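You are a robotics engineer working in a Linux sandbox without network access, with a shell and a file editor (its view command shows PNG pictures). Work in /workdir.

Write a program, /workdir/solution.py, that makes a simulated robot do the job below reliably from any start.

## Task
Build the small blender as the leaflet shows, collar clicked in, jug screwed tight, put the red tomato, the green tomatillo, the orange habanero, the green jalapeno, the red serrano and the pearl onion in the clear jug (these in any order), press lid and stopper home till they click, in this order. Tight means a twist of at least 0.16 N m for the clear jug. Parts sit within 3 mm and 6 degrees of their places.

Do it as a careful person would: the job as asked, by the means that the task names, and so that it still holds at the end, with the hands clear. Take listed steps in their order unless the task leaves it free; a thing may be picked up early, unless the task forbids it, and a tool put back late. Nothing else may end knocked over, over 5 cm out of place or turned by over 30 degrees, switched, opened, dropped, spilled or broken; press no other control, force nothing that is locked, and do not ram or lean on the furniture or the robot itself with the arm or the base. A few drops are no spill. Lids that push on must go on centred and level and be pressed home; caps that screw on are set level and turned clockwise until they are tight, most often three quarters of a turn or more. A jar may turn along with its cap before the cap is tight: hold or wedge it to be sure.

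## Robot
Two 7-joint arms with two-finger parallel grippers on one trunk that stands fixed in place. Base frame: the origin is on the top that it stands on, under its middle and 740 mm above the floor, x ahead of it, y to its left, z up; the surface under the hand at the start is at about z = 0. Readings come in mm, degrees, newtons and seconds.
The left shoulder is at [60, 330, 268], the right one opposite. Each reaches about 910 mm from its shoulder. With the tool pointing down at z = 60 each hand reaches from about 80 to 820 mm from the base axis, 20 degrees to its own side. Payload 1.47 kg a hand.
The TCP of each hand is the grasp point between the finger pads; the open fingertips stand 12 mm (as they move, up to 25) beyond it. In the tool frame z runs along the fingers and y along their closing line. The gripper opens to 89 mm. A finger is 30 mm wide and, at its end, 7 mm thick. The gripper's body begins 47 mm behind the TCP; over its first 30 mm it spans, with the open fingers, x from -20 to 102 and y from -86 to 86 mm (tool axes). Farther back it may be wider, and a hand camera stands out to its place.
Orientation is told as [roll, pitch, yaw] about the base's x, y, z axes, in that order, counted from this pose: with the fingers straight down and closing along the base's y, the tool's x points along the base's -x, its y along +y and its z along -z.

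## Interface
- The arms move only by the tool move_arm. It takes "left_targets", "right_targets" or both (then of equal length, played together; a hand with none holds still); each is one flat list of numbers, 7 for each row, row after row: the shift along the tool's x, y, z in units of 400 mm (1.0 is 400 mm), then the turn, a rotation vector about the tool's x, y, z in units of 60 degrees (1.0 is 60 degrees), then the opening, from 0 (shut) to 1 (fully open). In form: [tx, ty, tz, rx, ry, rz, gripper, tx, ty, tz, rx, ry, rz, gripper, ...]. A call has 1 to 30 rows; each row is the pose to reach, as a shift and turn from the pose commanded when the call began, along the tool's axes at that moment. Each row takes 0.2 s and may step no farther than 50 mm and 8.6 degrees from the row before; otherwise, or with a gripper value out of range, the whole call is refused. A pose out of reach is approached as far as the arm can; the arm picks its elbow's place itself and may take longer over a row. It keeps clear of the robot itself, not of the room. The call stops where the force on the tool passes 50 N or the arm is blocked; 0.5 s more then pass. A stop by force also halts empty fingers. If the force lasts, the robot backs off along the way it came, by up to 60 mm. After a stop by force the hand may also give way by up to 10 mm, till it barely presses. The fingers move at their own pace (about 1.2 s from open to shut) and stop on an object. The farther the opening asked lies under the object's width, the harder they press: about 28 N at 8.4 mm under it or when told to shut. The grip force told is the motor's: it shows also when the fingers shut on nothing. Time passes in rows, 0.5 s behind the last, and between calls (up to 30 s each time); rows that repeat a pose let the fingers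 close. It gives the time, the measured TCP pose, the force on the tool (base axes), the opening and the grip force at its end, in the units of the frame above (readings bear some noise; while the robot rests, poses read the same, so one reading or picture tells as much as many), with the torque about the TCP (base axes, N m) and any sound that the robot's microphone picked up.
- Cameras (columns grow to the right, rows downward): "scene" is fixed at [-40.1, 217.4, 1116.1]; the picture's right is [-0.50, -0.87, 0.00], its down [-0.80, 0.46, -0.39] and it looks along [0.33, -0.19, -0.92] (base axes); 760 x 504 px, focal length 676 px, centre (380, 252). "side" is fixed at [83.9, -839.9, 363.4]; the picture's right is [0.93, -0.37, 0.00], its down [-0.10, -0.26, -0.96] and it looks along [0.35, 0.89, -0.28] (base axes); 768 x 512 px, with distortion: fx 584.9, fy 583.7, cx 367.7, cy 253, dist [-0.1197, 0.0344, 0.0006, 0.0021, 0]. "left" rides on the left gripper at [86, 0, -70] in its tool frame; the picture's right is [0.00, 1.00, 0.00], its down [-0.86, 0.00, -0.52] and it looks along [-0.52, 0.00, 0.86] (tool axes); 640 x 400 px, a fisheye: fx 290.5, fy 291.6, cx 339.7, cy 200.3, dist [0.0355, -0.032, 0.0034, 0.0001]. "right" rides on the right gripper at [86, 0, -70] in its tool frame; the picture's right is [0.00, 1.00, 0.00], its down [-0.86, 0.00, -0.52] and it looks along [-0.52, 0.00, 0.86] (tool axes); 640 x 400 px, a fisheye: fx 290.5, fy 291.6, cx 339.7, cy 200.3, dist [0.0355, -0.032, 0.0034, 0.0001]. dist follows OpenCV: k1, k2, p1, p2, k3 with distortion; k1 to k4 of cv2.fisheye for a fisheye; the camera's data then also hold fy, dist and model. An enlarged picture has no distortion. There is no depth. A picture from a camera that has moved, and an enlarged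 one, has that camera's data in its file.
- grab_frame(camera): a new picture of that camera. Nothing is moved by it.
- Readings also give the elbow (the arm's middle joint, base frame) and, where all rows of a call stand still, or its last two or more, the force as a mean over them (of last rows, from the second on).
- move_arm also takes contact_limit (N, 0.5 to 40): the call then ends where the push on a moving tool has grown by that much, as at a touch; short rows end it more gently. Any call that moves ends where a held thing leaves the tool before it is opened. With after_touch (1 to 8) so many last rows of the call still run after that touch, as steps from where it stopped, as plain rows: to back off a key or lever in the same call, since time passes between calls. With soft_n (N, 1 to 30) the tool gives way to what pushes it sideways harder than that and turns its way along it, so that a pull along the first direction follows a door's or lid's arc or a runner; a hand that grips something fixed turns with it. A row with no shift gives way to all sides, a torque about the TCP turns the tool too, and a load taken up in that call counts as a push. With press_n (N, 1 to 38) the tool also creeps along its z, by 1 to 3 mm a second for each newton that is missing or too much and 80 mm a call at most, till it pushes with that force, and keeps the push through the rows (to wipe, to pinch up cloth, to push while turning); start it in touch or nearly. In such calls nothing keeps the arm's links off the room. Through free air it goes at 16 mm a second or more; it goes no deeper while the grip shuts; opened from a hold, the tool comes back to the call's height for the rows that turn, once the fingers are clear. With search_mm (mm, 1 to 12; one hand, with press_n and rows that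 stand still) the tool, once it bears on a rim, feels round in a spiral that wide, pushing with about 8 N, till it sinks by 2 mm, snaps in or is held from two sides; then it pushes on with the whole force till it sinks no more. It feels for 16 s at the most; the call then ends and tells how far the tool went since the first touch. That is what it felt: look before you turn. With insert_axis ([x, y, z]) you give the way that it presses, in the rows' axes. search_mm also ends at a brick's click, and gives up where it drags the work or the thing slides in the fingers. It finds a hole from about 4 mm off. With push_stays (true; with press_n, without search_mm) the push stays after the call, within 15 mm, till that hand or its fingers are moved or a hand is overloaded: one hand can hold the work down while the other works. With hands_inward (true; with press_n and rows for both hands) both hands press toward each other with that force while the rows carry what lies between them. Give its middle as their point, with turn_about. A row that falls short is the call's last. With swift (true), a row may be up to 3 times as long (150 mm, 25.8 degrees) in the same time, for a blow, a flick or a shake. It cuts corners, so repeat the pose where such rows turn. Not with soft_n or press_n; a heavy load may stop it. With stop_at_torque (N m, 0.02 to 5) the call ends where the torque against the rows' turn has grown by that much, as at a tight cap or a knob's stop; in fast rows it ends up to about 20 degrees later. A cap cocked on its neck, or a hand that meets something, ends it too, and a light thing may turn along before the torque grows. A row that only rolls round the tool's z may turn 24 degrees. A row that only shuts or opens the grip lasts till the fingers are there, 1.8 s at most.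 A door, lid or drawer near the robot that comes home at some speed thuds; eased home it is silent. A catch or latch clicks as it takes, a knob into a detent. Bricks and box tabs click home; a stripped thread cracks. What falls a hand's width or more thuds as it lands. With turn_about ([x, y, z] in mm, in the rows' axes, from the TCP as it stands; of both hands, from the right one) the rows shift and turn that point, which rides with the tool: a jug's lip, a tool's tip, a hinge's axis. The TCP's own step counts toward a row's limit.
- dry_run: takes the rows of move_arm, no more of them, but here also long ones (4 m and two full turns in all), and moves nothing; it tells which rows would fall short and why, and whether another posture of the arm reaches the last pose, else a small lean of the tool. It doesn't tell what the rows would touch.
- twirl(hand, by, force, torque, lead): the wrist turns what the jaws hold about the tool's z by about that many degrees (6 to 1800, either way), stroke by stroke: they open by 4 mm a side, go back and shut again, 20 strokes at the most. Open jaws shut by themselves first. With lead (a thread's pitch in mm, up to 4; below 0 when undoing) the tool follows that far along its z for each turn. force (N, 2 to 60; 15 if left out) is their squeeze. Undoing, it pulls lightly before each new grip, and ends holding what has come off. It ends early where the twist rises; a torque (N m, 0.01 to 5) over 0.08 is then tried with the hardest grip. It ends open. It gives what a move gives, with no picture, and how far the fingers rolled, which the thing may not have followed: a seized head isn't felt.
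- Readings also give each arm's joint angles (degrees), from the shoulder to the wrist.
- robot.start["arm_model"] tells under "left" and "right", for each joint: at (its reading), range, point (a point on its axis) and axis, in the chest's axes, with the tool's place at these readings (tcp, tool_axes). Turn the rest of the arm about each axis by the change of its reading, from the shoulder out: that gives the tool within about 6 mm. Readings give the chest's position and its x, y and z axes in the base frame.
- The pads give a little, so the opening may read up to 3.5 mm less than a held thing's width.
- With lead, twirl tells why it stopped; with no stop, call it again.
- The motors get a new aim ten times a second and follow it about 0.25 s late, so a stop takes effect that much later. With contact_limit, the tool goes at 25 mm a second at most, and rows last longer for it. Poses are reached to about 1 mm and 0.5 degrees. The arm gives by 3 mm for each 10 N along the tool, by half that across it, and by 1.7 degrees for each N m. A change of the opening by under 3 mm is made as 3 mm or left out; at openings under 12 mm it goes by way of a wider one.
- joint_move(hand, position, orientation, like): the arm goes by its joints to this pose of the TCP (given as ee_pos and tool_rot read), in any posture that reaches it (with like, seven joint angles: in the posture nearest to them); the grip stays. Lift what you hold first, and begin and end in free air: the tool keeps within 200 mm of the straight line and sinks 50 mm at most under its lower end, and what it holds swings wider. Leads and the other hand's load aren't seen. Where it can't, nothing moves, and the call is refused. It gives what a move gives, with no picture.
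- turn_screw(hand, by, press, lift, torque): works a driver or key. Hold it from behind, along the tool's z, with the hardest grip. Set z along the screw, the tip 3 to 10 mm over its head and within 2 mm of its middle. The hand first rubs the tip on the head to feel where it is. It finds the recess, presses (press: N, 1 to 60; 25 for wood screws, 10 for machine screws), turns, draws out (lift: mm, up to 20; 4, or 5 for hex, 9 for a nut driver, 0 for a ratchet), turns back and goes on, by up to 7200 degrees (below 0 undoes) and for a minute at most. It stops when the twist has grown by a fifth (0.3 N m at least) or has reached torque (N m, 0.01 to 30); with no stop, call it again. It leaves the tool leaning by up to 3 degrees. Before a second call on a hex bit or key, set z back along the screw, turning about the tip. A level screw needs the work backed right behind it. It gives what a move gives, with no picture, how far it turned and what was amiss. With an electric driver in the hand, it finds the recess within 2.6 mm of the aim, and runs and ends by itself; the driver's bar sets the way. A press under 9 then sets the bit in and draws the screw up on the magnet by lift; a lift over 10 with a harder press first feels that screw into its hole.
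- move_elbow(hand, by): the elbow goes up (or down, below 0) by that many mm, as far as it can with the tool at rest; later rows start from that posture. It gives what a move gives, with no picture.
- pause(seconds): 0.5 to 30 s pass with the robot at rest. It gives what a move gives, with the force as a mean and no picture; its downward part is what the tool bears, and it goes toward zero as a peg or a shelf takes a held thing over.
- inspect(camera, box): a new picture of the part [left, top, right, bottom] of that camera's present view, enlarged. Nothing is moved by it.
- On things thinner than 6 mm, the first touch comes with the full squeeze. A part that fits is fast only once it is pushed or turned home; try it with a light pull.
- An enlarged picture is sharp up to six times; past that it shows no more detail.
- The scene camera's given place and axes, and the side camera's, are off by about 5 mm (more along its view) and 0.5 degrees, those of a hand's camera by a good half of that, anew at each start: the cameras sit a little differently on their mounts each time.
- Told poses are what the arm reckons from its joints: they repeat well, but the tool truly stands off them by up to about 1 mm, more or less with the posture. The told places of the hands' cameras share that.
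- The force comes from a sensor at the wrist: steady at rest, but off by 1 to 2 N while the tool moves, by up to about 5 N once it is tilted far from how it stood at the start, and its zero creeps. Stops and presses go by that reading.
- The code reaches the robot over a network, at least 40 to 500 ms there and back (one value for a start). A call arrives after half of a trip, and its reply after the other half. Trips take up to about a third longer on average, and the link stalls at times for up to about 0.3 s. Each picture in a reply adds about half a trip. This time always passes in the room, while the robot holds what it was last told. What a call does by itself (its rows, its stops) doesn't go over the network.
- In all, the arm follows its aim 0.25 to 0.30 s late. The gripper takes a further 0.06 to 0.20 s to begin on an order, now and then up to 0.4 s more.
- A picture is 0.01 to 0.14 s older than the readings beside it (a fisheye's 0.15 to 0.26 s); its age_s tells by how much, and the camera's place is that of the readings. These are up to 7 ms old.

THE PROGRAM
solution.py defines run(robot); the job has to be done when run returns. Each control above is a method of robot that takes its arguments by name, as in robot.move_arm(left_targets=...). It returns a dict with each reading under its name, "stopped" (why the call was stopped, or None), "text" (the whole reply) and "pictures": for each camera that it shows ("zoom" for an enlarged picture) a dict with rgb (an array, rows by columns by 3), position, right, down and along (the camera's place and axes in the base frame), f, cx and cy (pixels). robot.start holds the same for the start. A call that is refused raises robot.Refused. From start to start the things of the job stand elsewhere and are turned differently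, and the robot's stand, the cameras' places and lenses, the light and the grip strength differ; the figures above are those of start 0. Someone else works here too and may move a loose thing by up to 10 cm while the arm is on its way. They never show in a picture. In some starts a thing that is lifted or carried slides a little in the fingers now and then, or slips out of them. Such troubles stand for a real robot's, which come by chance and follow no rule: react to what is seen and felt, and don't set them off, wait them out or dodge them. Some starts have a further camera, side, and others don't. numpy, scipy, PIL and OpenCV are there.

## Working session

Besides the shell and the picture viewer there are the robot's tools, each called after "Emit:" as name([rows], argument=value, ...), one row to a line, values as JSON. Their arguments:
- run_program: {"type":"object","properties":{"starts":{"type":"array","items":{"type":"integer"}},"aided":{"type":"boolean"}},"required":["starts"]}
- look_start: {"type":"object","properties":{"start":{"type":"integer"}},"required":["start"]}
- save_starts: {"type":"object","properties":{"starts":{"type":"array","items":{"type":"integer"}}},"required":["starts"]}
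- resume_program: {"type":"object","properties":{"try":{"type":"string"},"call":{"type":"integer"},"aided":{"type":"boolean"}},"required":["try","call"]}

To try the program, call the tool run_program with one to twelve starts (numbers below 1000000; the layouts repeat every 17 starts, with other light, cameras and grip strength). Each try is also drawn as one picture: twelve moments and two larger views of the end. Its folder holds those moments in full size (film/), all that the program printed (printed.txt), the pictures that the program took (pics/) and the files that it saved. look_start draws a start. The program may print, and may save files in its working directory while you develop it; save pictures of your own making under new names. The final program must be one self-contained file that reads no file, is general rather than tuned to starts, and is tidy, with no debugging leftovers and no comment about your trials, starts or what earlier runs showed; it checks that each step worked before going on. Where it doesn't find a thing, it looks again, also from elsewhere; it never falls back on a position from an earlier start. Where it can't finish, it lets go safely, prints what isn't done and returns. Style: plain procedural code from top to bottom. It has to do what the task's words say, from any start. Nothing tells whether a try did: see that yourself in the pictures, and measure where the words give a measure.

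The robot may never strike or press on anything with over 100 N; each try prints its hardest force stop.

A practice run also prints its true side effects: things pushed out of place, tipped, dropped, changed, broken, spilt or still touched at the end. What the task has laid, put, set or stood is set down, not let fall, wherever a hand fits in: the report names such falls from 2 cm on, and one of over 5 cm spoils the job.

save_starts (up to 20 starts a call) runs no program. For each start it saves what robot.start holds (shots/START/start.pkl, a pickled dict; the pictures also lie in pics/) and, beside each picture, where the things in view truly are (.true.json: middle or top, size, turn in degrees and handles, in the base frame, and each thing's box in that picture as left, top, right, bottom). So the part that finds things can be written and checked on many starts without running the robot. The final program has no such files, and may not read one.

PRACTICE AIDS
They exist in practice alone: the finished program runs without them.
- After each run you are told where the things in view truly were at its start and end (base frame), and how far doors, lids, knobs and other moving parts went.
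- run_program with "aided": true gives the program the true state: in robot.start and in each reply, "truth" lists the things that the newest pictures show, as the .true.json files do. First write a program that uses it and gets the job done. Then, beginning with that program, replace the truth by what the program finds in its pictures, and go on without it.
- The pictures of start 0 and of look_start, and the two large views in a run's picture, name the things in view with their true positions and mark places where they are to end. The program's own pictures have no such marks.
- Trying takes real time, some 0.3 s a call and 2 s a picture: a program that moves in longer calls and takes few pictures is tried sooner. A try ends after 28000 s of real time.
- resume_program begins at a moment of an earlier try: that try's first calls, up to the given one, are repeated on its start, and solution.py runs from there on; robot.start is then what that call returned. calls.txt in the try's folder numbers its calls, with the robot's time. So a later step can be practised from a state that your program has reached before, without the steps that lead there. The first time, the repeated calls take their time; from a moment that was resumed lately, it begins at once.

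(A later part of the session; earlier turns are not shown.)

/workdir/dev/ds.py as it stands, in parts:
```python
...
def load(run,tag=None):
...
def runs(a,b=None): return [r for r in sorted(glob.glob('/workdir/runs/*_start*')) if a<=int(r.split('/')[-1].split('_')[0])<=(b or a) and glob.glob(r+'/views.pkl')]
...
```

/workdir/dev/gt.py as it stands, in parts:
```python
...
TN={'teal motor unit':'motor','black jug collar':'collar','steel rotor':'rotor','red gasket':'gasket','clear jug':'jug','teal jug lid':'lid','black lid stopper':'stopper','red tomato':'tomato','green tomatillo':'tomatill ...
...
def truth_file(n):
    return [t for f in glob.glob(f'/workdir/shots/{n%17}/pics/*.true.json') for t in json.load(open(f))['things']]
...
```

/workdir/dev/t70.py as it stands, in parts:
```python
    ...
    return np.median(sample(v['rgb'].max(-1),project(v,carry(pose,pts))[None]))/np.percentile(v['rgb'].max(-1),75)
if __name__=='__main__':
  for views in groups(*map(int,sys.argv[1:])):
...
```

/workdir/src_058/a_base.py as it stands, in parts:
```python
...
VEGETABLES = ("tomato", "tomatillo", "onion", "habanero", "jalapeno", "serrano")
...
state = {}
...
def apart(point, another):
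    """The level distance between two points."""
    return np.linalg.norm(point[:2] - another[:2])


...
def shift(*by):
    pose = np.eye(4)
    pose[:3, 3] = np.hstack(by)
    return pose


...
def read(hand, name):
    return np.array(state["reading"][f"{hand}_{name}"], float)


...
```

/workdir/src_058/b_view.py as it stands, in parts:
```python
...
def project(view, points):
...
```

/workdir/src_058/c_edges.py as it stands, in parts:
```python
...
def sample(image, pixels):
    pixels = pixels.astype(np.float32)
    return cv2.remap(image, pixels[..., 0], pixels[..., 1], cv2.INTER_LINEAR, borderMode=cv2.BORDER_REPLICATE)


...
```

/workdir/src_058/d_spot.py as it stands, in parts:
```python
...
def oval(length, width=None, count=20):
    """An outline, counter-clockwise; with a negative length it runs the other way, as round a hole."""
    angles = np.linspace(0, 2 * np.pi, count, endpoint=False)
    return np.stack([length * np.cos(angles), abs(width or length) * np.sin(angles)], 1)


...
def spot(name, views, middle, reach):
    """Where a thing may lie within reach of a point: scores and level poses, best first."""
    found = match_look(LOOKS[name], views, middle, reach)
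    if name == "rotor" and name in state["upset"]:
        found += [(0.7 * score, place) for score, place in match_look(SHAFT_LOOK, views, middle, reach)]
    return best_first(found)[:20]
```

View /tmp/m249.png

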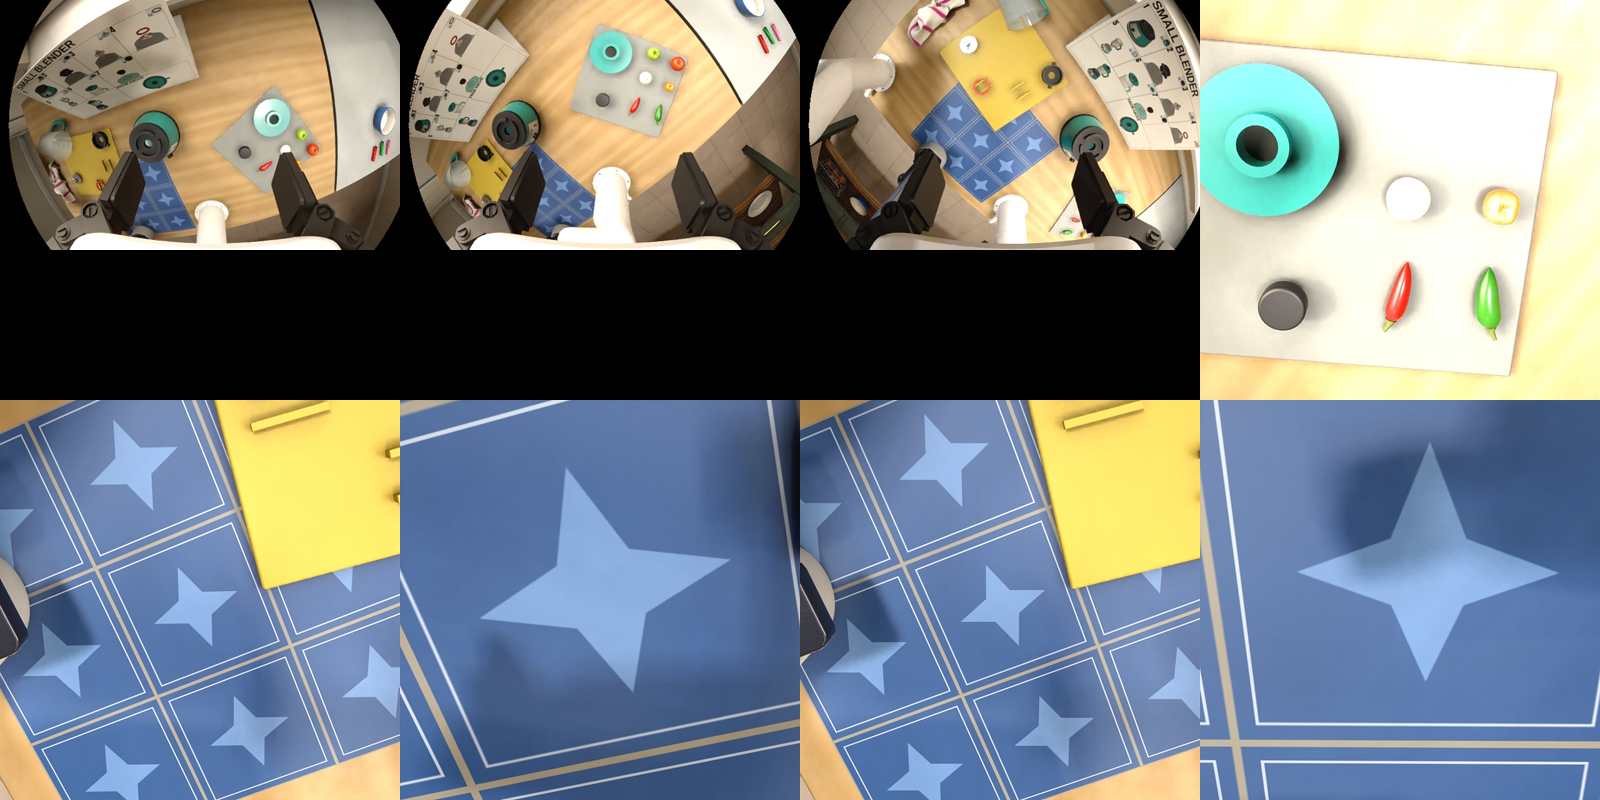

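```bash
cd /workdir && cat dev/ds.py; echo ------; cat dev/t75.py; echo -----; cat dev/t74.py | head -60; ls shots | tr '\n' ' '; ls shots/0 shots/0/pics; ls runs | awk -F_ '{print $1}' | uniq -c | tail -25 | tr '\n' ' '; du -sh runs
```

```text
import sys,glob,pickle,cv2,numpy as np,re
sys.path.insert(0,'/workdir/dev')
_src=''.join(open(f).read() for f in sorted(glob.glob('/workdir/src/*.py')))
exec(compile(_src,'src','exec'))
from gt import *
np.set_printoptions(precision=2,suppress=True,linewidth=200)
class _R0: start=pickle.load(open('/workdir/shots/1/start.pkl','rb'))
begin(_R0)
def load(run,tag=None):
    out=[]
    with open(f'{run}/views.pkl','rb') as f:
        while True:
            try: v=pickle.load(f)
            except EOFError: break
            if tag and not re.match(tag,v['tag']): continue
            v['rgb']=cv2.imdecode(v['rgb'],1); v['run']=run; v['start']=int(run.split('start')[-1]); out.append(v)
    return out
def runs(a,b=None): return [r for r in sorted(glob.glob('/workdir/runs/*_start*')) if a<=int(r.split('/')[-1].split('_')[0])<=(b or a) and glob.glob(r+'/views.pkl')]
def sheet(ims,out,cols=6,w=320,h=None,labels=None):
    h=h or w; T=[]
    for k,i in enumerate(ims):
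        if i.ndim==2: i=np.dstack([i]*3)
        i=np.ascontiguousarray(np.clip(i,0,255).astype(np.uint8)); s=min(w/i.shape[1],h/i.shape[0]); i=cv2.resize(i,None,fx=s,fy=s,interpolation=cv2.INTER_AREA)
        c=np.zeros((h,w,3),np.uint8); c[:i.shape[0],:i.shape[1]]=i[:h,:w]
        if labels: cv2.putText(c,str(labels[k]),(3,13),0,0.45,(0,0,0),3); cv2.putText(c,str(labels[k]),(3,13),0,0.45,(255,255,0),1)
        T.append(c)
    while len(T)%cols: T.append(np.zeros_like(T[0]))
    cv2.imwrite('/workdir/my/'+out,np.vstack([np.hstack(T[i:i+cols]) for i in range(0,len(T),cols)])[...,::-1])
def draw(v,name,pose,gamma=0.65,img=None):
    im=np.ascontiguousarray((255*(v['rgb']/255.)**gamma).astype(np.uint8)) if img is None else img
    P,T,W=visible_edges(name,pose,v)
    for p,w in zip(project(v,carry(pose,P)),W):
        if w>0 and np.all(abs(p)<3000): cv2.circle(im,(int(p[0]*8),int(p[1]*8)),10,(255,0,255),-1,cv2.LINE_AA,3)
    return im
def reset():
    for h in HANDS: state['mount'][h]=np.eye(4)
def mvals(h,v):
    seat=shift(v['camera'][:3,3]); M=np.linalg.inv(seat)@state['mount'][h]@seat
    return np.r_[M[:3,3],rotation_of(M)]
RUN={int(r.split('start')[-1]):r for r in runs(32,34)}
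import os
MO=pickle.load(open('/workdir/my/mounts.pkl','rb')) if os.path.exists('/workdir/my/mounts.pkl') else {}
def use(v):
    state['mount'][v['hand']]=v['mount'] if not np.allclose(v['mount'],np.eye(4)) else MO.get((v['start'],v['hand']),np.eye(4)); return v
------
exec(open('/workdir/dev/t23.py').read().split("if __name__")[0])
import time
from multiprocessing import Pool
def pairs(r):
    al=load(r); vs=[(al[i-1],v) for i,v in enumerate(al) if v['tag'].startswith('sight_hanging')]
    for k in range(len(vs)-1):
        pair=vs[k:k+2]; views=[]
        if not np.allclose(pair[0][1]['things']['jug'][:3,:3],pair[1][1]['things']['jug'][:3,:3]): continue
        for b,v in pair:
            use(v); m=measure('blender',[b['things']['motor']],b,4.5,0.7)[0]
            off=carry(m,112*Z)-112*Z
            views.append(dict(v,tool=shift(-off)@v['tool'])); views[-1]['m']=shift(-off)@m
        guess=shift(-v['things']['motor'][:3,3])@v['things']['jug']
        yield r,views,guess,dict(state['mount'])
def ctr(p,t): 
    q=p@turn(Z,wrap(t['yaw']-bearing(p[:3,0]))); return carry(q,[23,0,74.7])
def one(r):
  outs=[]
  for r,views,guess,mounts in pairs(r):
    v=views[-1]; t=v['raw']['jug']; m=np.array([*v['true']['motor'][:2,3],0]); tc=np.array(t['centre'])-m
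    out=f"{r[-12:]} tilt {t['tilt']}"
    starts=[guess@shift(0,0,149)@tilt@shift(0,0,-149) for tilt in tipped(2.5,6)+tipped(6,12)]
    for k in range(2):
        p,s=max((fit_edges("jug",s,views,[3,3,3,3,3,6],4) for s in starts),key=lambda f:f[1]); q,gap=locate_foot(p,views)
        out+=f" | s {s:.2f} gap {gap:.1f} mv {np.linalg.norm((q-p)[:3,3]):4.1f} tilt {slant(q):.1f} err {np.linalg.norm((ctr(q,t)-tc)[:2]):.1f} {(ctr(q,t)-tc)[2]:.1f}"
        starts=[q@tilt for tilt in tipped(3,6)+tipped(6,8)[1:]]
    outs.append(out)
  return '\n'.join(outs)
with Pool(2) as p: print('\n'.join(p.map(one,runs(50,51)+runs(56),1)))
-----
exec(open('/workdir/dev/ds.py').read())
import collections
def M(top,r,w): return dict(solid=[(0, 24, 11, 13), (0, r, 13, top), (0, 7, 1, 11)],rings=[(24.1, 13, 1), (24.1, 11, 0.3), (7, 1, 1), (7, 10.8, 1), (r, top, w)],walls=[(6.5, 22, 6.5, 35, 1), (7, 2, 7, 10, 1)])
C={'old':dict(solid=[(0, 24, 11, 13), (0, 6.5, 13, 37)],rings=[(24.1, 13, 1), (24.1, 11, 0.3)],walls=[(6.5, 22, 6.5, 35, 1)]),'new':M(36.2,6.5,.7),'35.5':M(35.5,6.5,.7),'r6':M(36.2,6,.7),'w0':M(36.2,6.5,0),'w.3':M(36.2,6.5,0.3),'37/5':M(37,5,.7)}
R=collections.defaultdict(list); n='rotor'
for v in pickle.load(open('/workdir/my/rs.pkl','rb')):
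    use(v); kind=v['tag'].split()[0]
    if (v['load'][0] if kind=='sight_load' else v['tag'].split()[1])!=n: continue
    c=np.array(v['raw'][n]['centre']); h=18.5
    px=project(v,c)
    if not (60<px[0]<v['rgb'].shape[1]-60 and 60<px[1]<v['rgb'].shape[0]-60) or kind=='sight': continue
    for k,m in C.items():
        MODELS[n]=m
        if kind=='sight_closely': p,s=measure(n,[v['things'][n],*resting_poses(n,shift(carry(v['things'][n],12*Z)))],v,7)
        else:
            held=v['load'][1]; p,s=measure(n,[v["tool"] @ held, *(search_edges(n, shift(0, 0, -k) @ v["tool"] @ held, [v], 15, 1.5)[1] for k in (0, 4, 8))],v,3,2)
        e=carry(p,h*Z)-c; R[kind,k].append([s,np.hypot(*e[:2]),e[2],abs(e[2]),abs(slant(p)-v['raw'][n]['tilt'])])
for k,r in sorted(R.items()):
    r=np.array(r); print(k,len(r),'mean',r.mean(0),'minsup',r[:,0].min().round(2),'max',r[:,[1,3,4]].max(0))
0 1 10 11 12 13 14 15 16 2 3 4 5 6 7 8 9 shots/0:
pics
start.pkl

shots/0/pics:
000_left.json
000_left.png
000_left.true.json
000_right.json
000_right.png
000_right.true.json
000_scene.json
000_scene.png
000_scene.true.json
000_side.json
000_side.png
000_side.true.json
     12 034       2 035       4 036       1 037       1 038      12 039       1 040       1 041       1 042      12 043      12 044      12 045       4 046       3 047      12 048      12 049      12 050      12 051      12 052      12 053       6 054       6 055      12 056      12 057      12 058 9.3G	runs
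```

```bash
cd /workdir && cat src/a_base.py
```

```text
"""Builds the small blender, fills it with the vegetables and closes it.

Lengths are in mm, angles in degrees and forces in N. A pose is a 4 x 4 matrix.
A part's own frame has its origin in the middle of its foot and z along its axis.
"""
import cv2
import numpy as np
from scipy import ndimage, optimize
from scipy.spatial.transform import Rotation

HANDS = ("left", "right")
X, Y, Z = np.eye(3)
FULL_OPENING = 88.8
TRAVEL_HEIGHT = 400
VEGETABLES = ("tomato", "tomatillo", "onion", "habanero", "jalapeno", "serrano")

# Cylinders round each thing, for keeping clear of it: x of the axis, radius, foot, top.
BULK = {
    "motor": [(0, 80, 0, 50), (0, 62, 0, 92), (0, 38, 0, 104)],
    "collar": [(0, 38, 0, 8), (0, 29, 0, 20)],
    "rotor": [(0, 24, 0, 20), (0, 7, 0, 37)],
    "gasket": [(0, 24, 0, 4)],
    "jug": [(0, 25, 0, 20), (0, 46, 25, 80), (0, 52, 80, 149), (70, 12, 50, 141), (88, 9, 50, 141)],
    "lid": [(0, 57, 0, 13), (0, 23, 0, 28)],
    "stopper": [(0, 19, 0, 24)],
    "tomato": [(0, 21, 0, 36)],
    "tomatillo": [(0, 19, 0, 31)],
    "onion": [(0, 17, 0, 31)],
    "habanero": [(0, 15, 0, 30)],
    "jalapeno": [(-15, 11, 0, 20), (0, 11, 0, 20), (15, 11, 0, 20)],
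    "serrano": [(-17, 9, 0, 16), (0, 9, 0, 16), (17, 9, 0, 16)],
}

state = {}
things = {}


class Trouble(Exception):
    """The job can't be carried on."""


class Slipped(Exception):
    """A hand has lost what it held."""


# ---------------------------------------------------------------- geometry

def unit(vector):
    return vector / np.linalg.norm(vector, axis=-1, keepdims=True)


def apart(point, another):
    """The level distance between two points."""
    return np.linalg.norm(point[:2] - another[:2])


def wrap(angle, period=360):
    return (angle + period / 2) % period - period / 2


def bearing(vector):
    return np.degrees(np.arctan2(vector[..., 1], vector[..., 0]))


def slant(pose):
    """The angle between a pose's z and the vertical."""
    return np.degrees(np.arccos(np.clip(pose[2, 2], -1, 1)))


def shift(*by):
    pose = np.eye(4)
    pose[:3, 3] = np.hstack(by)
    return pose


def turn(axis, angle=1):
    pose = np.eye(4)
    pose[:3, :3] = Rotation.from_rotvec(np.multiply(axis, angle), degrees=True).as_matrix()
    return pose


def placed(pose, position):
    return shift(position - pose[:3, 3]) @ pose


def carry(pose, points):
    return np.asarray(points) @ pose[:3, :3].T + pose[:3, 3]


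def relative(origin, pose):
    return np.linalg.inv(origin) @ pose


def rotation_of(pose):
    return Rotation.from_matrix(pose[..., :3, :3]).as_rotvec(degrees=True)


def between(start, end, share):
    step = relative(start, end)
    return start @ shift(share * step[:3, 3]) @ turn(rotation_of(step), share)


def downward(heading, pitch=0):
    """Fingers down, the camera's side toward heading; pitch swings the tips to that side."""
    return turn(Z, heading) @ turn(Y, -pitch) @ turn(X, 180)


def tip_reach(opening):
    """How far the fingertips stand beyond the TCP."""
    return np.sqrt(55 ** 2 - (opening / 2 - 8.9) ** 2) - 30


# ---------------------------------------------------------------- robot calls

def call(name, **arguments):
    reply = getattr(state["robot"], name)(**arguments)
    if "left_ee_pos" in reply:
        state["reading"] = reply
        state["heard"] += str(reply.get("heard") or "")
        for hand in HANDS:
            if state["held"][hand]:
                keep_hold(hand)
    return reply


def other(hand):
    return HANDS[hand == "left"]


def read(hand, name):
    return np.array(state["reading"][f"{hand}_{name}"], float)


def tool(hand):
    pose = shift(read(hand, "ee_pos"))
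    angles = Rotation.from_euler("xyz", read(hand, "tool_rot"), degrees=True)
    pose[:3, :3] = angles.as_matrix() @ np.diag([-1.0, 1, -1])
    return pose


def force(hand):
    return read(hand, "mean force" if f"{hand}_mean force" in state["reading"] else "contact_force")


def row(hand, step, opening=None):
    opening = state["opening"][hand] if opening is None else opening
    return [*step[:3, 3] / 400, *rotation_of(step) / 60, np.clip(opening / FULL_OPENING, 0, 1)]


def play(hand, rows, **options):
    """Runs the rows; true if they ran to their end."""
    reply = call("move_arm", **{f"{hand}_targets": np.ravel(rows).tolist()}, **options)
    return not reply["stopped"] and "out of reach" not in reply["text"]


def move(hand, goal, pace=40, hold=0, **options):
    """Moves the tool straight to a pose, at most pace mm a row."""
    step = relative(tool(hand), goal)
    count = int(max(np.linalg.norm(step[:3, 3]) / pace, np.linalg.norm(rotation_of(step)) / 7)) + 1
    if count + hold > 30:
        halfway = between(tool(hand), goal, 0.5)
        return move(hand, halfway, pace, **options) and move(hand, goal, pace, hold, **options)
    shares = np.minimum(np.arange(1, count + hold + 1) / count, 1)
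    return play(hand, [row(hand, between(np.eye(4), step, share)) for share in shares], **options)


def nudge(hand, by, **options):
    return move(hand, shift(by) @ tool(hand), **options)


def settle(hand, goal, within=0.3, pace=15):
    """Moves to a pose and works off what friction in the joints leaves, at the foot of a held thing or at the TCP."""
    point = state["held"][hand][1][:3, 3] if state["held"][hand] else np.zeros(3)
    for count in range(6):
        miss = carry(goal, point) - carry(tool(hand), point)
        if count and np.linalg.norm(miss) < within:
            break
        if not move(hand, goal if count < 2 else shift(miss) @ tool(hand), pace, hold=1):
            return False
    return True


def touch(hand, goal, limit=3):
    """Creeps to a pose until the tool meets something; true if it did."""
    for _ in range(8):
        before = tool(hand)[:3, 3]
        if move(hand, goal, 4, contact_limit=limit):
            return False
        if np.linalg.norm(goal[:3, 3] - before) - np.linalg.norm(goal[:3, 3] - tool(hand)[:3, 3]) < 1:
            break
    return True


def wait(hand, rows=3, **options):
    return play(hand, [row(hand, np.eye(4))] * rows, **options)


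def set_opening(hand, opening):
    state["opening"][hand] = opening
    wait(hand, 1)
    return float(read(hand, "grip_width"))


# ---------------------------------------------------------------- planning

def shoulder(hand):
    return np.add(state["arms"][hand]["point"][0], read_chest())


def read_chest():
    return np.array(state["reading"]["chest position"])


def arm_frames(hand, joints):
    """Tool poses, and the joints' places and axes, for an array of postures."""
    arm = state["arms"][hand]
    pose = np.tile(shift(read_chest()), (len(joints), 1, 1))
    points, axes = np.zeros((2, len(joints), 7, 3))
    for i, (point, axis) in enumerate(zip(np.array(arm["point"]), unit(np.array(arm["axis"])))):
        points[:, i] = pose[:, :3, :3] @ point + pose[:, :3, 3]
        axes[:, i] = pose[:, :3, :3] @ axis
        swing = Rotation.from_rotvec(np.outer(joints[:, i] - arm["at"][i], axis), degrees=True)
        pose[:, :3, :3] = pose[:, :3, :3] @ swing.as_matrix()
        pose[:, :3, 3] = points[:, i] - pose[:, :3, :3] @ point
    end = shift(arm["tcp"])
    end[:3, :3] = np.transpose(arm["tool_axes"])
    return pose @ end, points, axes


def plain_postures(hand, poses):
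    """Elbow-up postures from which to start the search for the poses."""
    side = 1 if hand == "right" else -1
    azimuth = bearing(poses[:, :3, 3] - 200 * poses[:, :3, 2] - shoulder(hand))
    heading = np.degrees(np.arctan2(poses[:, 1, 0] + poses[:, 0, 1], poses[:, 0, 0] - poses[:, 1, 1]))
    joints = np.tile([0.0, 0, 0, 110, 0, 70, 0], (len(poses), 1))
    joints[:, 0] = side * azimuth
    joints[:, 6] = np.clip(side * wrap(azimuth - heading), -160, 160)
    return joints


def solve_postures(hand, poses, joints):
    """Damped inverse kinematics; gives the postures and how far each misses its pose."""
    low, high = np.transpose(state["arms"][hand]["range"])
    for count in range(24):
        now, points, axes = arm_frames(hand, joints)
        miss = np.hstack([poses[:, :3, 3] - now[:, :3, 3], 3.5 * rotation_of(poses @ np.linalg.inv(now))])
        size = np.linalg.norm(miss, axis=1)
        effect = np.dstack([np.cross(axes, now[:, None, :3, 3] - points), 200 * axes])
        inverse = effect @ np.linalg.inv(effect.transpose(0, 2, 1) @ effect + 100 * np.eye(6))
        relax = np.radians(joints) * [0, 0, -0.3, 0, -0.1, 0, 0] * (count < 16)
        wanted = miss * np.minimum(1, 150 / (size + 1e-6))[:, None] - np.einsum("nj,njk->nk", relax, effect)
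        joints = np.clip(joints + np.degrees(relax + np.einsum("njk,nk->nj", inverse, wanted)), low + 3, high - 3)
    return joints, size


def load_balls(hand):
    """Balls round what a hand holds, in its tool's frame."""
    if not state["held"][hand]:
        return np.zeros((0, 4))
    name, held = state["held"][hand]
    return np.array([(*carry(held, (x, 0, (foot + top) / 2)), max(radius, (top - foot) / 2))
                     for x, radius, foot, top in BULK[name]])


def hand_balls(opening):
    """Balls round the fingers, the gripper, its camera and the wrist: x, y, z, radius."""
    tip, half = tip_reach(opening), opening / 2
    balls = [(x, half + 3.5, tip - 4, 4) for x in (-11, 0, 11)]
    balls += [(x, half + 7, tip - z, 8) for x in (-7, 7) for z in (20, 36)]
    balls += [(0, 41 + 0.31 * opening, z, 17) for z in (-42, -68)] + [(0, 18, -92, 38)]
    balls += [(x, -y, z, radius) for x, y, z, radius in balls]
    return np.array(balls + [(85, 0, -78, 27), (50, 0, -110, 22), (0, 0, -150, 46), (0, 0, -205, 50)])


def clearance(balls, ignore=()):
    """The least gap between each set of balls and the table, the things on it or the sill behind the leaflet."""
    centres, radii = balls[..., :3], balls[..., 3]
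    sill = min(things["leaflet"][0, 3] + 150, 685) if "leaflet" in things else 620
    gaps = np.minimum(np.where(radii > 5, centres[..., 2], np.inf), sill - centres[..., 0])
    for name in things.keys() - set(ignore):
        x, y, z = np.moveaxis(carry(np.linalg.inv(things[name]), centres), -1, 0)
        if name == "leaflet":
            gaps = np.minimum(gaps, np.max([0.58 * z - 0.81 * x, abs(y) - 220, z - 265], axis=0) - 10)
        for middle, radius, foot, top in BULK.get(name, []):
            out, over = np.hypot(x - middle, y) - radius, np.maximum(z - top, foot - z)
            gap = np.hypot(np.maximum(out, 0), np.maximum(over, 0)) + np.minimum(np.maximum(out, over), 0)
            gaps = np.minimum(gaps, gap)
    return (gaps - radii).min(-1)


def above(hand, pose, height=TRAVEL_HEIGHT, farthest=560):
    """The pose raised to travelling height, at a distance from the shoulder that suits the arm."""
    outward = (pose[:3, 3] - 200 * pose[:3, 2] - shoulder(hand)) * [1, 1, 0]
    distance = np.linalg.norm(outward)
    inward = outward * (np.clip(distance, 260, farthest) / distance - 1)
    return shift(inward + Z * max(0, height - pose[2, 3])) @ pose


def option(hand, path, opening, cost=0, **notes):
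    return dict(hand=hand, path=path, opening=opening, cost=cost + state["handicap"][hand], **notes)


def dearness(way):
    """A ranked way's cost, raised where the hand has tried before, most of all if turned alike."""
    steps = [relative(way["path"][-1], tried["path"][-1]) for tried in state["tried"] if tried["hand"] == way["hand"]]
    return way["total"] + sum(2 + 10 * np.exp(-np.sum(rotation_of(step) ** 2) / 35 ** 2)
                              for step in steps if np.linalg.norm(step[:3, 3]) < 110)


def arm_balls(hand, joints, balls):
    """Balls round the hand and then the forearm, for an array of postures with the hand's balls for each."""
    poses, points, _ = arm_frames(hand, joints)
    centres = np.einsum("nij,nbj->nbi", poses[:, :3, :3], balls[..., :3]) + poses[:, None, :3, 3]
    forearm = np.linspace(points[:, 3], points[:, 4], 4, axis=1)
    return np.hstack([np.dstack([centres, balls[..., 3]]), np.insert(forearm, 3, 58, axis=2)])


def gap_between(balls, others):
    """The least gap between each set of balls and the others."""
    distances = np.linalg.norm(balls[..., None, :3] - others[:, :3], axis=-1)
    return (distances - balls[..., 3:] - others[:, 3]).min((-1, -2))


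def column(hand, radius, top):
    return np.array([(*shoulder(hand)[:2], height, radius) for height in range(top, 0, -40)])


def arm_now(hand):
    return arm_balls(hand, read(hand, "joint angles")[None], hand_balls(state["opening"][hand])[None])[0]


def room_taken(hand):
    """Balls round an arm that the other must keep out of; an arm that isn't at work will be parked."""
    balls = column(hand, 125, 450)
    return np.vstack([balls, arm_now(hand) + [0, 0, 0, 50]]) if state["busy"] == hand else balls


def rank(options, ignore=()):
    """Sorts ways through a path of poses by posture and clearance, and drops those that won't do."""
    for hand in HANDS:
        own = [way for way in options if way["hand"] == hand]
        if not own:
            continue
        paths = np.array([way["path"] for way in own])
        balls = np.array([hand_balls(way["opening"]) for way in own])
        low, high = np.transpose(state["arms"][hand]["range"])
        joints = plain_postures(hand, paths[:, 0])
        worst, tightest = np.zeros(len(own)), np.full(len(own), np.inf)
        for i, poses in enumerate(paths.transpose(1, 0, 2, 3)):
            joints, miss = solve_postures(hand, poses, joints)
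            if i == 0:
                first = joints
            arm = arm_balls(hand, joints, balls)
            tightest = np.min([tightest, clearance(arm, ignore), gap_between(arm, room_taken(other(hand))),
                               gap_between(arm[:, :-4], column(hand, 70, 330))], axis=0)
            margin = np.minimum(joints - low, high - joints)
            stretch = np.linalg.norm(arm[:, -1, :3] - shoulder(hand), axis=1)
            strain = ((np.maximum(14 - margin, 0) / 6) ** 2).sum(1) + (np.maximum(stretch - 520, 0) / 70) ** 2
            strain += (joints[:, 2] / 35) ** 2 + (joints[:, 4] / 100) ** 2 + (joints[:, 6] / 85) ** 4
            strain += (np.maximum(20 - joints[:, 5], 0) / 20) ** 2
            worst = np.maximum(worst, np.where(miss < 1.5, strain, np.inf))
        for way, strain, gap, joints in zip(own, worst, tightest, first):
            way["joints"] = joints
            way["total"] = way["cost"] + strain + (max(18 - gap, 0) / 6) ** 2 if gap > 0 else np.inf
    return sorted((way for way in options if way["total"] < np.inf), key=dearness)


def rise(hand, height=TRAVEL_HEIGHT):
    """Goes up to travelling height, the first stretch straight."""
    if tool(hand)[2, 3] < height - 60:
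        nudge(hand, Z * min(110, height - 60 - tool(hand)[2, 3]))
    if tool(hand)[2, 3] < height - 25:
        move(hand, above(hand, tool(hand), height))


def is_clear(hand, start, end):
    """Whether the hand and its load keep clear of the room and of the other arm between two postures."""
    balls = np.vstack([hand_balls(state["opening"][hand]), load_balls(hand)])
    balls = arm_balls(hand, np.linspace(start, end, 16), np.tile(balls, (16, 1, 1)))
    margins = (clearance(balls[:, :-4]), 15), (gap_between(balls, arm_now(other(hand))), 0)
    return all(min(gaps) >= min(wanted, gaps[0], gaps[-1]) for gaps, wanted in margins)


def swing(hand, pose, joints):
    """Goes by the joints to a pose in free air; false if the way isn't clear or the robot can't."""
    if not is_clear(hand, read(hand, "joint angles"), joints):
        return False
    angles = Rotation.from_matrix(pose[:3, :3] @ np.diag([-1.0, 1, -1])).as_euler("xyz", degrees=True)
    try:
        call("joint_move", hand=hand, position=pose[:3, 3].tolist(), orientation=angles.tolist(), like=joints.tolist())
    except state["robot"].Refused:
        return False
    return np.linalg.norm(tool(hand)[:3, 3] - pose[:3, 3]) < 10


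def parking_place(hand):
    heading = 40 if hand == "left" else -40
    return placed(downward(heading), shoulder(hand) + carry(turn(Z, heading), [310, 0, 130]))


def travel(hand, pose, joints):
    """Swings to a pose, if need be by way of one that is higher and nearer to the shoulder, or of the parking place."""
    if swing(hand, pose, joints):
        return True
    postures = read(hand, "joint angles") + np.outer((0.5, 0.2, 0.8), joints - read(hand, "joint angles"))
    vias = [above(hand, via, TRAVEL_HEIGHT + 50, 330) for via in arm_frames(hand, postures)[0]]
    vias = np.array([*vias, parking_place(hand)])
    postures = np.vstack([postures, plain_postures(hand, vias[-1:])])
    for via, posture, miss in zip(vias, *solve_postures(hand, vias, postures)):
        if miss < 1.5 and is_clear(hand, posture, joints) and swing(hand, via, posture):
            return swing(hand, pose, joints)
    return False


def park(hand):
    """Takes a hand out to its own side, clear of the work."""
    pose = parking_place(hand)
    if np.linalg.norm(tool(hand)[:3, 3] - pose[:3, 3]) > 30:
        rise(hand)
        travel(hand, pose, solve_postures(hand, pose[None], plain_postures(hand, pose[None]))[0][0])


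def reaches(hand, path):
    """Asks the robot whether the hand gets through the path from where it is."""
    rows = [row(hand, relative(tool(hand), pose)) for pose in path]
    reply = call("dry_run", **{f"{hand}_targets": np.ravel(rows).tolist()})
    return not reply.get(f"{hand} hand would fall short")


def start_on(options, ignore=()):
    """Brings a hand to the start of the best way that the robot can follow, and gives that way."""
    ways = rank(options, ignore)
    for _ in range(min(8, len(ways))):
        way = ways.pop(0)
        hand, path = way["hand"], way["path"]
        if state["busy"] != other(hand):
            park(other(hand))
        rise(hand, min(TRAVEL_HEIGHT, path[0][2, 3]))
        if travel(hand, path[0], way["joints"]) and (len(path) == 1 or reaches(hand, path[1:])):
            return way
        state["tried"].append(way)
        ways.sort(key=dearness)
    return None


def begin(robot):
    things.clear()
    state.update(robot=robot, reading=robot.start, arms=robot.start["arm_model"], heard="", built=["motor"],
                 missed=[], tried=[], cleared=[], upset=set(), busy=None, tabs=1, held=dict.fromkeys(HANDS),
                 handicap=dict.fromkeys(HANDS, 50), opening=dict.fromkeys(HANDS, FULL_OPENING),
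                 mount=dict.fromkeys(HANDS, np.eye(4)))
    state["lens"] = {hand: as_view(robot.start["pictures"][hand], hand) for hand in HANDS}
```

```bash
cd /workdir && cat dev/dbg.py dev/log.py dev/gt.py | head -150; cat > dev/t80.py <<'E'
exec(open('/workdir/dev/ds.py').read())
out=[]
for r in runs(39,56):
    for v in load(r,'sight'):
        t=v['tag'].split()
        if len(t)>1 and t[1] in VEGETABLES and 'raw' in v and t[1] in v['raw']: out.append(v)
print(len(out), len({v['start'] for v in out}))
import collections
print(collections.Counter(' '.join(v['tag'].split()[:2]) for v in out)); print(out[0].keys(), out[0]['tag'], out[1]['tag'])
for v in out: v['rgb']=cv2.imencode('.png',v['rgb'])[1]
pickle.dump(out,open('/workdir/my/veg.pkl','wb'))
E
python dev/t80.py
```

```text
# ======== dev only
import sys,pickle,time
sys.path.insert(0,'/workdir/dev')
from gt import true_poses, truth_file, TN
np.set_printoptions(precision=2,suppress=True,linewidth=200)
import builtins
def log(*a):
    with open('log.txt','a') as f: builtins.print(*a,file=f)
LOG=[]; TRUE={}; TAG=['']; RAW={}
_call=call
DRIFT={}; VERB=[0]
class _Proxy:
    def __init__(s,r): s.r=r; s.Refused=r.Refused; s.start=r.start
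    def __getattr__(s,name):
        def f(**k):
            r=getattr(s.r,name)(**k)
            t=r.get('truth')
            if t:
                t=t['things'] if isinstance(t,dict) else t
                TRUE.update(true_poses(t)); RAW.update({TN.get(x['name'],x['name']):x for x in t}); now={TN.get(x['name']) for x in t}
            if 'left_ee_pos' not in r: return r
            state['reading']=r
            quiet=r['stopped'] and (('contact_limit' in k and 'force on th' in r['stopped']) or ('left the tool' in r['stopped'] and not any(state['held'].values())))
            if (r['stopped'] and not quiet) or 'out of reach' in r['text'] or r.get('heard'):
                log(f"      [{name} t={r['time_s']} stop={str(r['stopped'])[:70]} reach={'out of reach' in r['text']} heard={r.get('heard')}]")
            for h in HANDS:
                if not state['held'][h]: continue
                n=state['held'][h][0]
                if not t or n not in now: continue
                rel=carry(np.linalg.inv(tool(h)),RAW[n]['centre']); key=(h,n,id(state['origin']))
                if key not in DRIFT: DRIFT[key]=REL0.get(h,rel)
                if np.linalg.norm(rel-DRIFT[key])>(3.5 if n=='jug' else 1.9) or VERB[0]:
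                    log(f"{r['time_s']:6.0f}       DRIFT {n} {name} {TAG[-1]} z={tool(h)[2,3]:.0f} by {(rel-DRIFT[key]).round(1)} w={read(h,'grip_width')} f={read(h,'grasp_force')}"); DRIFT[key]=rel
            return r
        return f
REL0={}
_has_hold=has_hold
def has_hold(hand,name):
    if not state['held'][hand] and name in RAW: REL0[hand]=carry(np.linalg.inv(tool(hand)),RAW[name]['centre']); log(f"{state['reading']['time_s']:6.0f}       gripped {name} w={read(hand,'grip_width')} f={read(hand,'grasp_force')} rel {REL0[hand].round(1)}")
    return _has_hold(hand,name)
def call(name,**k):
    if not isinstance(state['robot'],_Proxy): state['robot']=_Proxy(state['robot'])
    return _call(name,**k)
def keep(v,tag,**k):
    d=dict(v); d['rgb']=cv2.imencode('.png',np.ascontiguousarray(v['rgb']))[1]; d.update(tag=tag,true=dict(TRUE),raw=dict(RAW),mount=state['mount'][v['hand']].copy(),width=float(read(v['hand'],'grip_width')),**k)
    with open('views.pkl','ab') as f: pickle.dump(d,f)
    return v
def start_no():
    import os
    return int(os.getcwd().split('start')[-1])
# logging wrappers (dev only)
import functools,traceback
def T(): return state['reading']['time_s']
def _mid(n,P): return carry(P,[0,0,{'jug':75,'motor':92}.get(n,12)])
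def _err(n,P):
    n={'blender':'motor'}.get(n,n)
    if n not in TRUE or P is None: return ''
    t=RAW[n]
    if n=='jug': return f"ctr-err {carry(P,[23,0,74.7])-t['centre']} yaw {wrap(bearing(P[:,0])-t['yaw']):.0f} tilt {slant(P):.1f}/{t['tilt']}"
    return f"err {_mid(n,P)-_mid(n,TRUE[n])} tilt {slant(P):.1f}/{t['tilt']}"+(f" yaw {wrap(bearing(P[:,0])-t['yaw'],180):.0f}" if n in('collar','motor','jalapeno','serrano') else '')
def _tr(n):
    t=RAW.get(n); return f"TRUE {n} {t['centre']} yaw {t['yaw']} tilt {t['tilt']} z {t['foot_top_z']}" if t and 'centre' in t else ''
def logged(name,before=None,after=None):
    f=globals()[name]
    @functools.wraps(f)
    def g(*a,**k):
        TAG.append(name+' '+' '.join(x for x in a if isinstance(x,str)))
        if before: before(*a,**k)
        try: r=f(*a,**k)
        finally: tag=TAG.pop()
        if after:
            try: s=after(r,*a,**k)
            except Exception as e: s=f'logerr {e!r}'
            if s is not None: log(f"{T():6.0f} {'  '*(len(TAG)-1)}{tag}: {s}")
        return r
    globals()[name]=g
NV=[0]
def _keep(r,*a,**k):
    NV[0]+=1; keep(r,TAG[-1],no=NV[0],things={k:v.copy() for k,v in things.items()},t=T())
logged('close_view',after=_keep); logged('wide_view',after=_keep)
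logged('survey',after=lambda r,*a:' '.join(f"{n[:4]}:"+','.join('%d'%np.linalg.norm((p[:3,3]-_mid(n,TRUE[n]))[:2]) for p in leads(n)[:2]) for n in sorted(state['spotted']) if n in TRUE and n!='leaflet'))
logged('measure',after=lambda r,n,*a,**k:f"#{NV[0]} sup {r[1]:.2f} {_err(n,r[0])}")
logged('sight',after=lambda r,n,*a,**k:f"#{NV[0]} {r} {_err(n,things.get(n))}" if n in VEGETABLES or not r else None)
logged('sight_closely'); logged('sight_load'); logged('sight_blender')
logged('solve_mount',after=lambda r,*a:f"{r:.2f}")
logged('calibrate',after=lambda r,h:f"{r} {_err('motor',things['motor'])}")
def _gaps(h,p,j):
    b=np.vstack([hand_balls(state["opening"][h]), load_balls(h)]); j0=read(h,'joint angles')
    b=arm_balls(h,np.linspace(j0,j,16),np.tile(b,(16,1,1))); c,g=clearance(b[:,:-4]),gap_between(b,arm_now(other(h)))
    RAW['_g']=(g.min(),f"room {c[0]:.0f}/{c.min():.0f}/{c[-1]:.0f} arm {g[0]:.0f}/{g.min():.0f}/{g[-1]:.0f} from {j0.round().astype(int).tolist()} to {j.round().astype(int).tolist()} other {read(other(h),'joint angles').round().astype(int).tolist()}")
logged('swing',before=_gaps,after=lambda r,h,p,j:None if r and RAW['_g'][0]>25 else f"{'near' if r else 'refused'} {RAW['_g'][1]}")
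logged('reaches',after=lambda r,*a:None if r else 'falls short')
logged('start_on',after=lambda r,o,*a:'NO WAY of %d'%len(o) if not r else (f"{r['hand']} total {r['total']:.1f} { {k:r[k] for k in r if k in ('yaw','pinch')} } z-axis {r['path'][-1][:3,2]} x-axis {r['path'][-1][:3,0]}" if len(r['path'])>1 else None))
logged('take',after=lambda r,n,h,g:f"{r} w={read(h,'grip_width')} f={read(h,'grasp_force')} {_tr(n)}")
logged('touch',after=lambda r,h,g,*a:f"{r} short {tool(h)[:3,3]-g[:3,3]} F {force(h)} "+(str((tool(h)@state['held'][h][1])[:3,3]-axis_point(0))+_tr(state['held'][h][0]) if state['held'][h] else ''))
logged('orbit',after=lambda r,h,by,**k:f"{r:.0f} tw {twist(h):.2f} F {force(h).round(1)} z {tool(h)[2,3]:.1f} rel {(RAW['jug']['yaw']-RAW['motor']['yaw'])%360:.0f} m {RAW['motor']['yaw']} {RAW['motor']['centre'][:2]} foot {RAW['jug']['foot_top_z'][0]} tilt {RAW['jug']['tilt']}")
for _n in('bring','lower','catch_thread'): logged(_n,after=lambda r,*a:str(r is not None and r is not False))
logged('back_off',before=lambda n,h:log('BACKOFF',T(),n,tool(h)[:3,3],read(h,'grip_width'),read(h,'grasp_force'),_tr(n))); logged('find_blender',after=lambda r,*a:str(r)); logged('sight_gasket',after=lambda r,*a:f'z {r[2,3]:.1f} tilt {slant(r):.1f} '+_tr('gasket')); logged('feel_in',before=lambda n,h,z:RAW.__setitem__('_t',(T(),tool(h)[:3,3])),after=lambda r,n,h,z:None if T()==RAW['_t'][0] else f'{r} took {T()-RAW["_t"][0]:.0f}s by {tool(h)[:3,3]-RAW["_t"][1]} '+_tr(n)); logged('tamp_gasket',after=lambda r,*a:_tr('gasket')); logged('stroke',before=lambda h:log('offset',round(twist(h),3)),after=lambda r,*a:f'{r}'); logged('pick_up'); logged('locate')
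logged('put_in',after=lambda r,n:_tr(n)); logged('press_home',after=lambda r,n,*a:_tr(n)); logged('screw_tight',after=lambda r:_tr('jug')+_tr('gasket'))
def _snap(n):
    def b(*a,**k):
        with open('states.pkl','ab') as f: pickle.dump((n+' '+' '.join(x for x in a if isinstance(x,str)),T(),{k:v for k,v in state.items() if k not in('robot','reading')},dict(things)),f)
    return b
for _n in('fit_collar','fit_rotor','fit_gasket','fit_jug','screw_tight','add_vegetable','fit_lid','fit_stopper'): logged(_n,before=_snap(_n),after=lambda r,*a:'done '+' | '.join(_tr(n) for n in state['built'][-1:]))
def _jugerr(h):
    P=tool(h)@state['held'][h][1]
    return f"{_err('jug',P)} foot {P[:3,3]-axis_point(0)} motor {_err('motor',things['motor'])} {_tr('jug')}"
logged('sight_hanging_jug',before=lambda h:log('   before',_jugerr(h)),after=lambda r,h:f'{r} '+_jugerr(h))
logged('travel',after=lambda r,h,p,j:None if r else 'NO TRAVEL')
logged('slide_back',before=lambda h:RAW.__setitem__('_t',(T(),)),after=lambda r,*a:None if T()==RAW['_t'][0] else 'SLID '+_tr('motor'))
logged('locate_foot',after=lambda r,p,v:f'gap {r[1]:.2f} moved {r[0][:3,3]-p[:3,3]}')
logged('steady_grip',before=lambda h:RAW.__setitem__('_t',(T(),)),after=lambda r,h:f"asked {state['opening'][h]:.1f} -> {read(h,'grip_width')} f {r:.1f} in {T()-RAW['_t'][0]:.1f}s")
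_kh=keep_hold
def keep_hold(h):
    if read(h,'grasp_force')<1.5: log(f"{T():6.0f}  LOOSE",state['held'][h][0],read(h,'grip_width'),read(h,'grasp_force'),_tr(state['held'][h][0]))
    _kh(h)
logged('settle',after=lambda r,h,g,*a:f"foot {(tool(h)@state['held'][h][1])[:3,3]-axis_point(0)}" if state['held'][h] else None)
logged('sight_fallen',after=lambda r,n,*a:f"#{NV[0]} {r} {_err(n,things.get(n))} {_tr(n)}")
logged('turn_up',after=lambda r,n:_tr(n)); logged('set_down',before=lambda n,h,p:log('   set_down pitch',p,'w',read(h,'grip_width'),_tr(n)),after=lambda r,n,*a:_tr(n))
# truth -> part poses (dev only)
import json,glob,numpy as np
from scipy.spatial.transform import Rotation as _R
TN={'teal motor unit':'motor','black jug collar':'collar','steel rotor':'rotor','red gasket':'gasket','clear jug':'jug','teal jug lid':'lid','black lid stopper':'stopper','red tomato':'tomato','green tomatillo':'tomatillo','orange habanero':'habanero','green jalapeno':'jalapeno','red serrano':'serrano','pearl onion':'onion','blender leaflet':'leaflet','yellow prep board':'board'}
def _rot(ax,a): return _R.from_rotvec(np.array(ax,float)*a,degrees=True).as_matrix()
def truth_file(n):
    return [t for f in glob.glob(f'/workdir/shots/{n%17}/pics/*.true.json') for t in json.load(open(f))['things']]
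def true_poses(lst):
    out={}
    for t in lst:
        if t['name'] not in TN or 'centre' not in t: continue
        n=TN[t['name']]; c=np.array(t['centre'],float); P=np.eye(4); R=_rot([0,0,1],t['yaw'])
        if n=='jug':
            if t['tilt']>45: R=_rot([0,0,1],t['yaw']+2)@_rot([1,0,0],t['tilt'])@_rot([0,0,1],-25)
            c=c-R@[22.7,0,75]
        elif n=='motor': c=c+R@[0,3.5,0]; c[2]=0
        else: c[2]-=t['size'][2]/2
        P[:3,:3]=R; P[:3,3]=c; out[n]=P
    return out
586 45
Counter({'sight tomatillo': 100, 'sight onion': 100, 'sight tomato': 98, 'sight habanero': 96, 'sight jalapeno': 96, 'sight serrano': 96})
dict_keys(['position', 'right', 'down', 'along', 'f', 'cx', 'cy', 'age_s', 'rgb', 'hand', 'tool', 'camera', 'width', 'load', 'tag', 'true', 'raw', 'mount', 'no', 'things', 't', 'run', 'start']) sight tomato right sight tomato right
```

```bash
cd /workdir && cat > dev/t81.py <<'E'
exec(open('/workdir/dev/ds.py').read())
import json,collections
CAM=state['lens']['right']['camera']
def picview(f):
    d=json.load(open(f)); cam=shift(d['position']); cam[:3,:3]=Rotation.from_matrix(np.transpose([d['right'],d['down'],d['along']])).as_matrix()
    return dict(d,hand='right',tool=cam@np.linalg.inv(CAM),camera=CAM,width=88.8,load=None,file=f.replace('.json','.png'))
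def withrgb(v): return dict(v,rgb=np.ascontiguousarray(cv2.imread(v['file'])[...,::-1]))
LAY={k:{TN[t['name']]:np.array(t['centre']) for t in truth_file(k) if t['name'] in TN and 'centre' in t} for k in range(17)}
if __name__=='__main__':
    out=[]; seen=set()
    for r in sorted(glob.glob('/workdir/runs/*_start*'),reverse=True):
        no,s=int(r.split('/')[-1][:3]),int(r.split('start')[-1])
        if no<39 or s in seen: continue
        got=collections.Counter()
        for f in sorted(glob.glob(r+'/pics/*_zoom.json'),key=lambda f:int(f.split('/')[-1].split('_')[0])):
            v=picview(f)
            if not os.path.exists(v['file']): continue
            for n in VEGETABLES:
                if n not in LAY[s%17]: continue
                c=LAY[s%17][n]; p,a=np.array(v['position']),np.array(v['along'])
                if np.linalg.norm(np.cross(c-p,a))<22:
                    far=np.linalg.norm(c-p)>330
                    if not got[n,far]: got[n,far]+=1; out.append(dict(v,name=n,far=far,start=s,c=c))
        if got: seen.add(s)
    print(len(out),len(seen),collections.Counter((v['name'],v['far']) for v in out))
    pickle.dump(out,open('/workdir/my/veg.pkl','wb'))
E
python dev/t81.py
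cat > dev/t82.py <<'E'
exec(open('/workdir/dev/t81.py').read().split("if __name__")[0])
from multiprocessing import Pool
V=pickle.load(open('/workdir/my/veg.pkl','rb'))
def one(v):
    v=withrgb(v); n,c=v['name'],v['c']
    f=spot(n,[v],c,110 if v['far'] else 15)
    t=max([s for s,p in f if apart(p[:,3],c)<12],default=0); o=max([s for s,p in f if apart(p[:,3],c)>=12],default=0)
    col=np.median(sample(v['rgb'],project(v,c+np.insert(oval(6),2,5,axis=1))[None]),axis=(0,1))
    ring=np.median(sample(v['rgb'],project(v,c+np.insert(oval(34),2,-15,axis=1))[None]),axis=(0,1))
    return n,v['far'],v['start'],t,o,col,ring,v['file']
with Pool(2) as p: R=p.map(one,V,20)
pickle.dump(R,open('/workdir/my/vegR.pkl','wb'))
for n in VEGETABLES:
  for far in (True,False):
    r=[x for x in R if x[0]==n and x[1]==far]; r.sort(key=lambda x:x[3])
    print(n,far,len(r),'true',np.percentile([x[3] for x in r],[5,25,50]),'false max',max(x[4] for x in r).__round__(2),'board',np.percentile([x[6].mean() for x in r],[0,5,50,95,100]))
    print('    ',' | '.join(f"{x[2]} {x[3]:.2f} {x[5].astype(int)} {x[6].astype(int)}" for x in r[:4]))
E
python dev/t82.py
```

```text
779 71 Counter({('tomatillo', np.True_): 68, ('tomato', np.True_): 67, ('jalapeno', np.True_): 67, ('onion', np.True_): 66, ('tomato', np.False_): 65, ('onion', np.False_): 65, ('habanero', np.True_): 65, ('habanero', np.False_): 65, ('serrano', np.True_): 65, ('serrano', np.False_): 65, ('tomatillo', np.False_): 63, ('jalapeno', np.False_): 58})
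tomato True 67 true [0.9  0.97 0.99] false max 0.4 board [ 85.67 112.77 140.67 182.42 222.33]
     239 0.00 [153 121 112] [136 135 129] | 236 0.85 [189 111  68] [139 152 153] | 245 0.88 [213 120  80] [193 185 174] | 205 0.90 [241 102  56] [163 152 141]
tomato False 65 true [0.75 0.81 0.85] false max 0.79 board [ 23.5   39.93 100.83 151.17 190.67]
     182 0.00 [146  36  17] [82 72 69] | 166 0.70 [191  71  27] [127  93  58] | 251 0.72 [238  96  65] [120 114 100] | 244 0.75 [56 15  8] [107  40  24]
tomatillo True 68 true [0.99 1.   1.  ] false max 0.4 board [113.67 118.13 148.83 194.06 228.  ]
     249 0.75 [224 236 120] [238 232 213] | 156 0.82 [216 235 125] [215 215 203] | 28 0.97 [173 192  73] [194 192 174] | 237 0.99 [163 188  72] [150 148 136]
tomatillo False 63 true [0.98 1.   1.  ] false max 0 board [ 29.33  38.85 104.17 156.97 210.33]
     249 0.93 [162 166  60] [221 215 194] | 156 0.95 [148 157  61] [180 180 169] | 55 0.97 [70 83 25] [74 76 70] | 242 0.98 [28 31 11] [32 32 24]
onion True 66 true [0.9  0.97 0.99] false max 0.86 board [ 99.67 120.88 156.42 198.42 250.83]
     249 0.32 [255 255 255] [255 255 242] | 156 0.80 [255 255 255] [225 224 213] | 213 0.89 [254 252 244] [207 204 193] | 184 0.90 [210 198 173] [152 149 138]
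onion False 65 true [0.09 0.66 0.86] false max 0.53 board [ 36.33  55.5  109.67 147.1  171.83]
     245 0.00 [113 101  84] [98 92 86] | 243 0.00 [92 81 64] [124 118 108] | 211 0.00 [107  97  79] [70 68 60] | 177 0.00 [105 101  82] [102 101  89]
habanero True 65 true [0.98 1.   1.  ] false max 0.48 board [ 81.5  109.87 153.17 197.67 221.67]
     156 0.84 [228 176  97] [198 198 188] | 162 0.95 [255 226 127] [225 226 213] | 214 0.98 [229 161  67] [158 157 149] | 235 0.98 [254 206 127] [185 177 162]
habanero False 65 true [0.92 0.97 1.  ] false max 0 board [ 39.33  55.87 115.17 158.6  176.17]
     211 0.87 [111  48  11] [122 119 107] | 230 0.89 [111  53  10] [105 102  87] | 213 0.91 [92 41  9] [163 161 151] | 156 0.92 [235 150  57] [168 162 147]
jalapeno True 67 true [0.93 0.95 0.98] false max 0 board [ 70.83 109.35 147.67 186.65 202.5 ]
     156 0.90 [ 79 164  48] [190 183 170] | 218 0.90 [ 72 152  58] [178 184 179] | 208 0.91 [ 71 143  51] [168 164 156] | 252 0.93 [ 54 123  32] [149 142 123]
jalapeno False 58 true [0.91 0.95 0.98] false max 0 board [ 23.17  50.31 109.5  153.6  169.5 ]
     223 0.79 [30 71 28] [ 97 104  96] | 240 0.90 [26 63 15] [95 80 68] | 247 0.91 [ 47 118  28] [127 113  94] | 163 0.91 [ 60 124  38] [160 148 117]
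serrano True 65 true [0.96 0.98 1.  ] false max 0 board [ 78.   109.57 153.5  193.67 221.67]
     232 0.95 [198  81  67] [165 169 158] | 244 0.95 [180  32  24] [156 145 131] | 215 0.96 [222  59  46] [173 164 153] | 164 0.96 [179  32  24] [147 146 135]
serrano False 65 true [0.93 0.96 0.99] false max 0 board [ 47.67  59.17 124.83 173.6  200.33]
     2 0.00 [169 158 148] [163 157 148] | 7 0.00 [162 155 138] [183 178 159] | 232 0.93 [149  26  18] [150 153 142] | 28 0.93 [198  26  18] [181 178 161]
```

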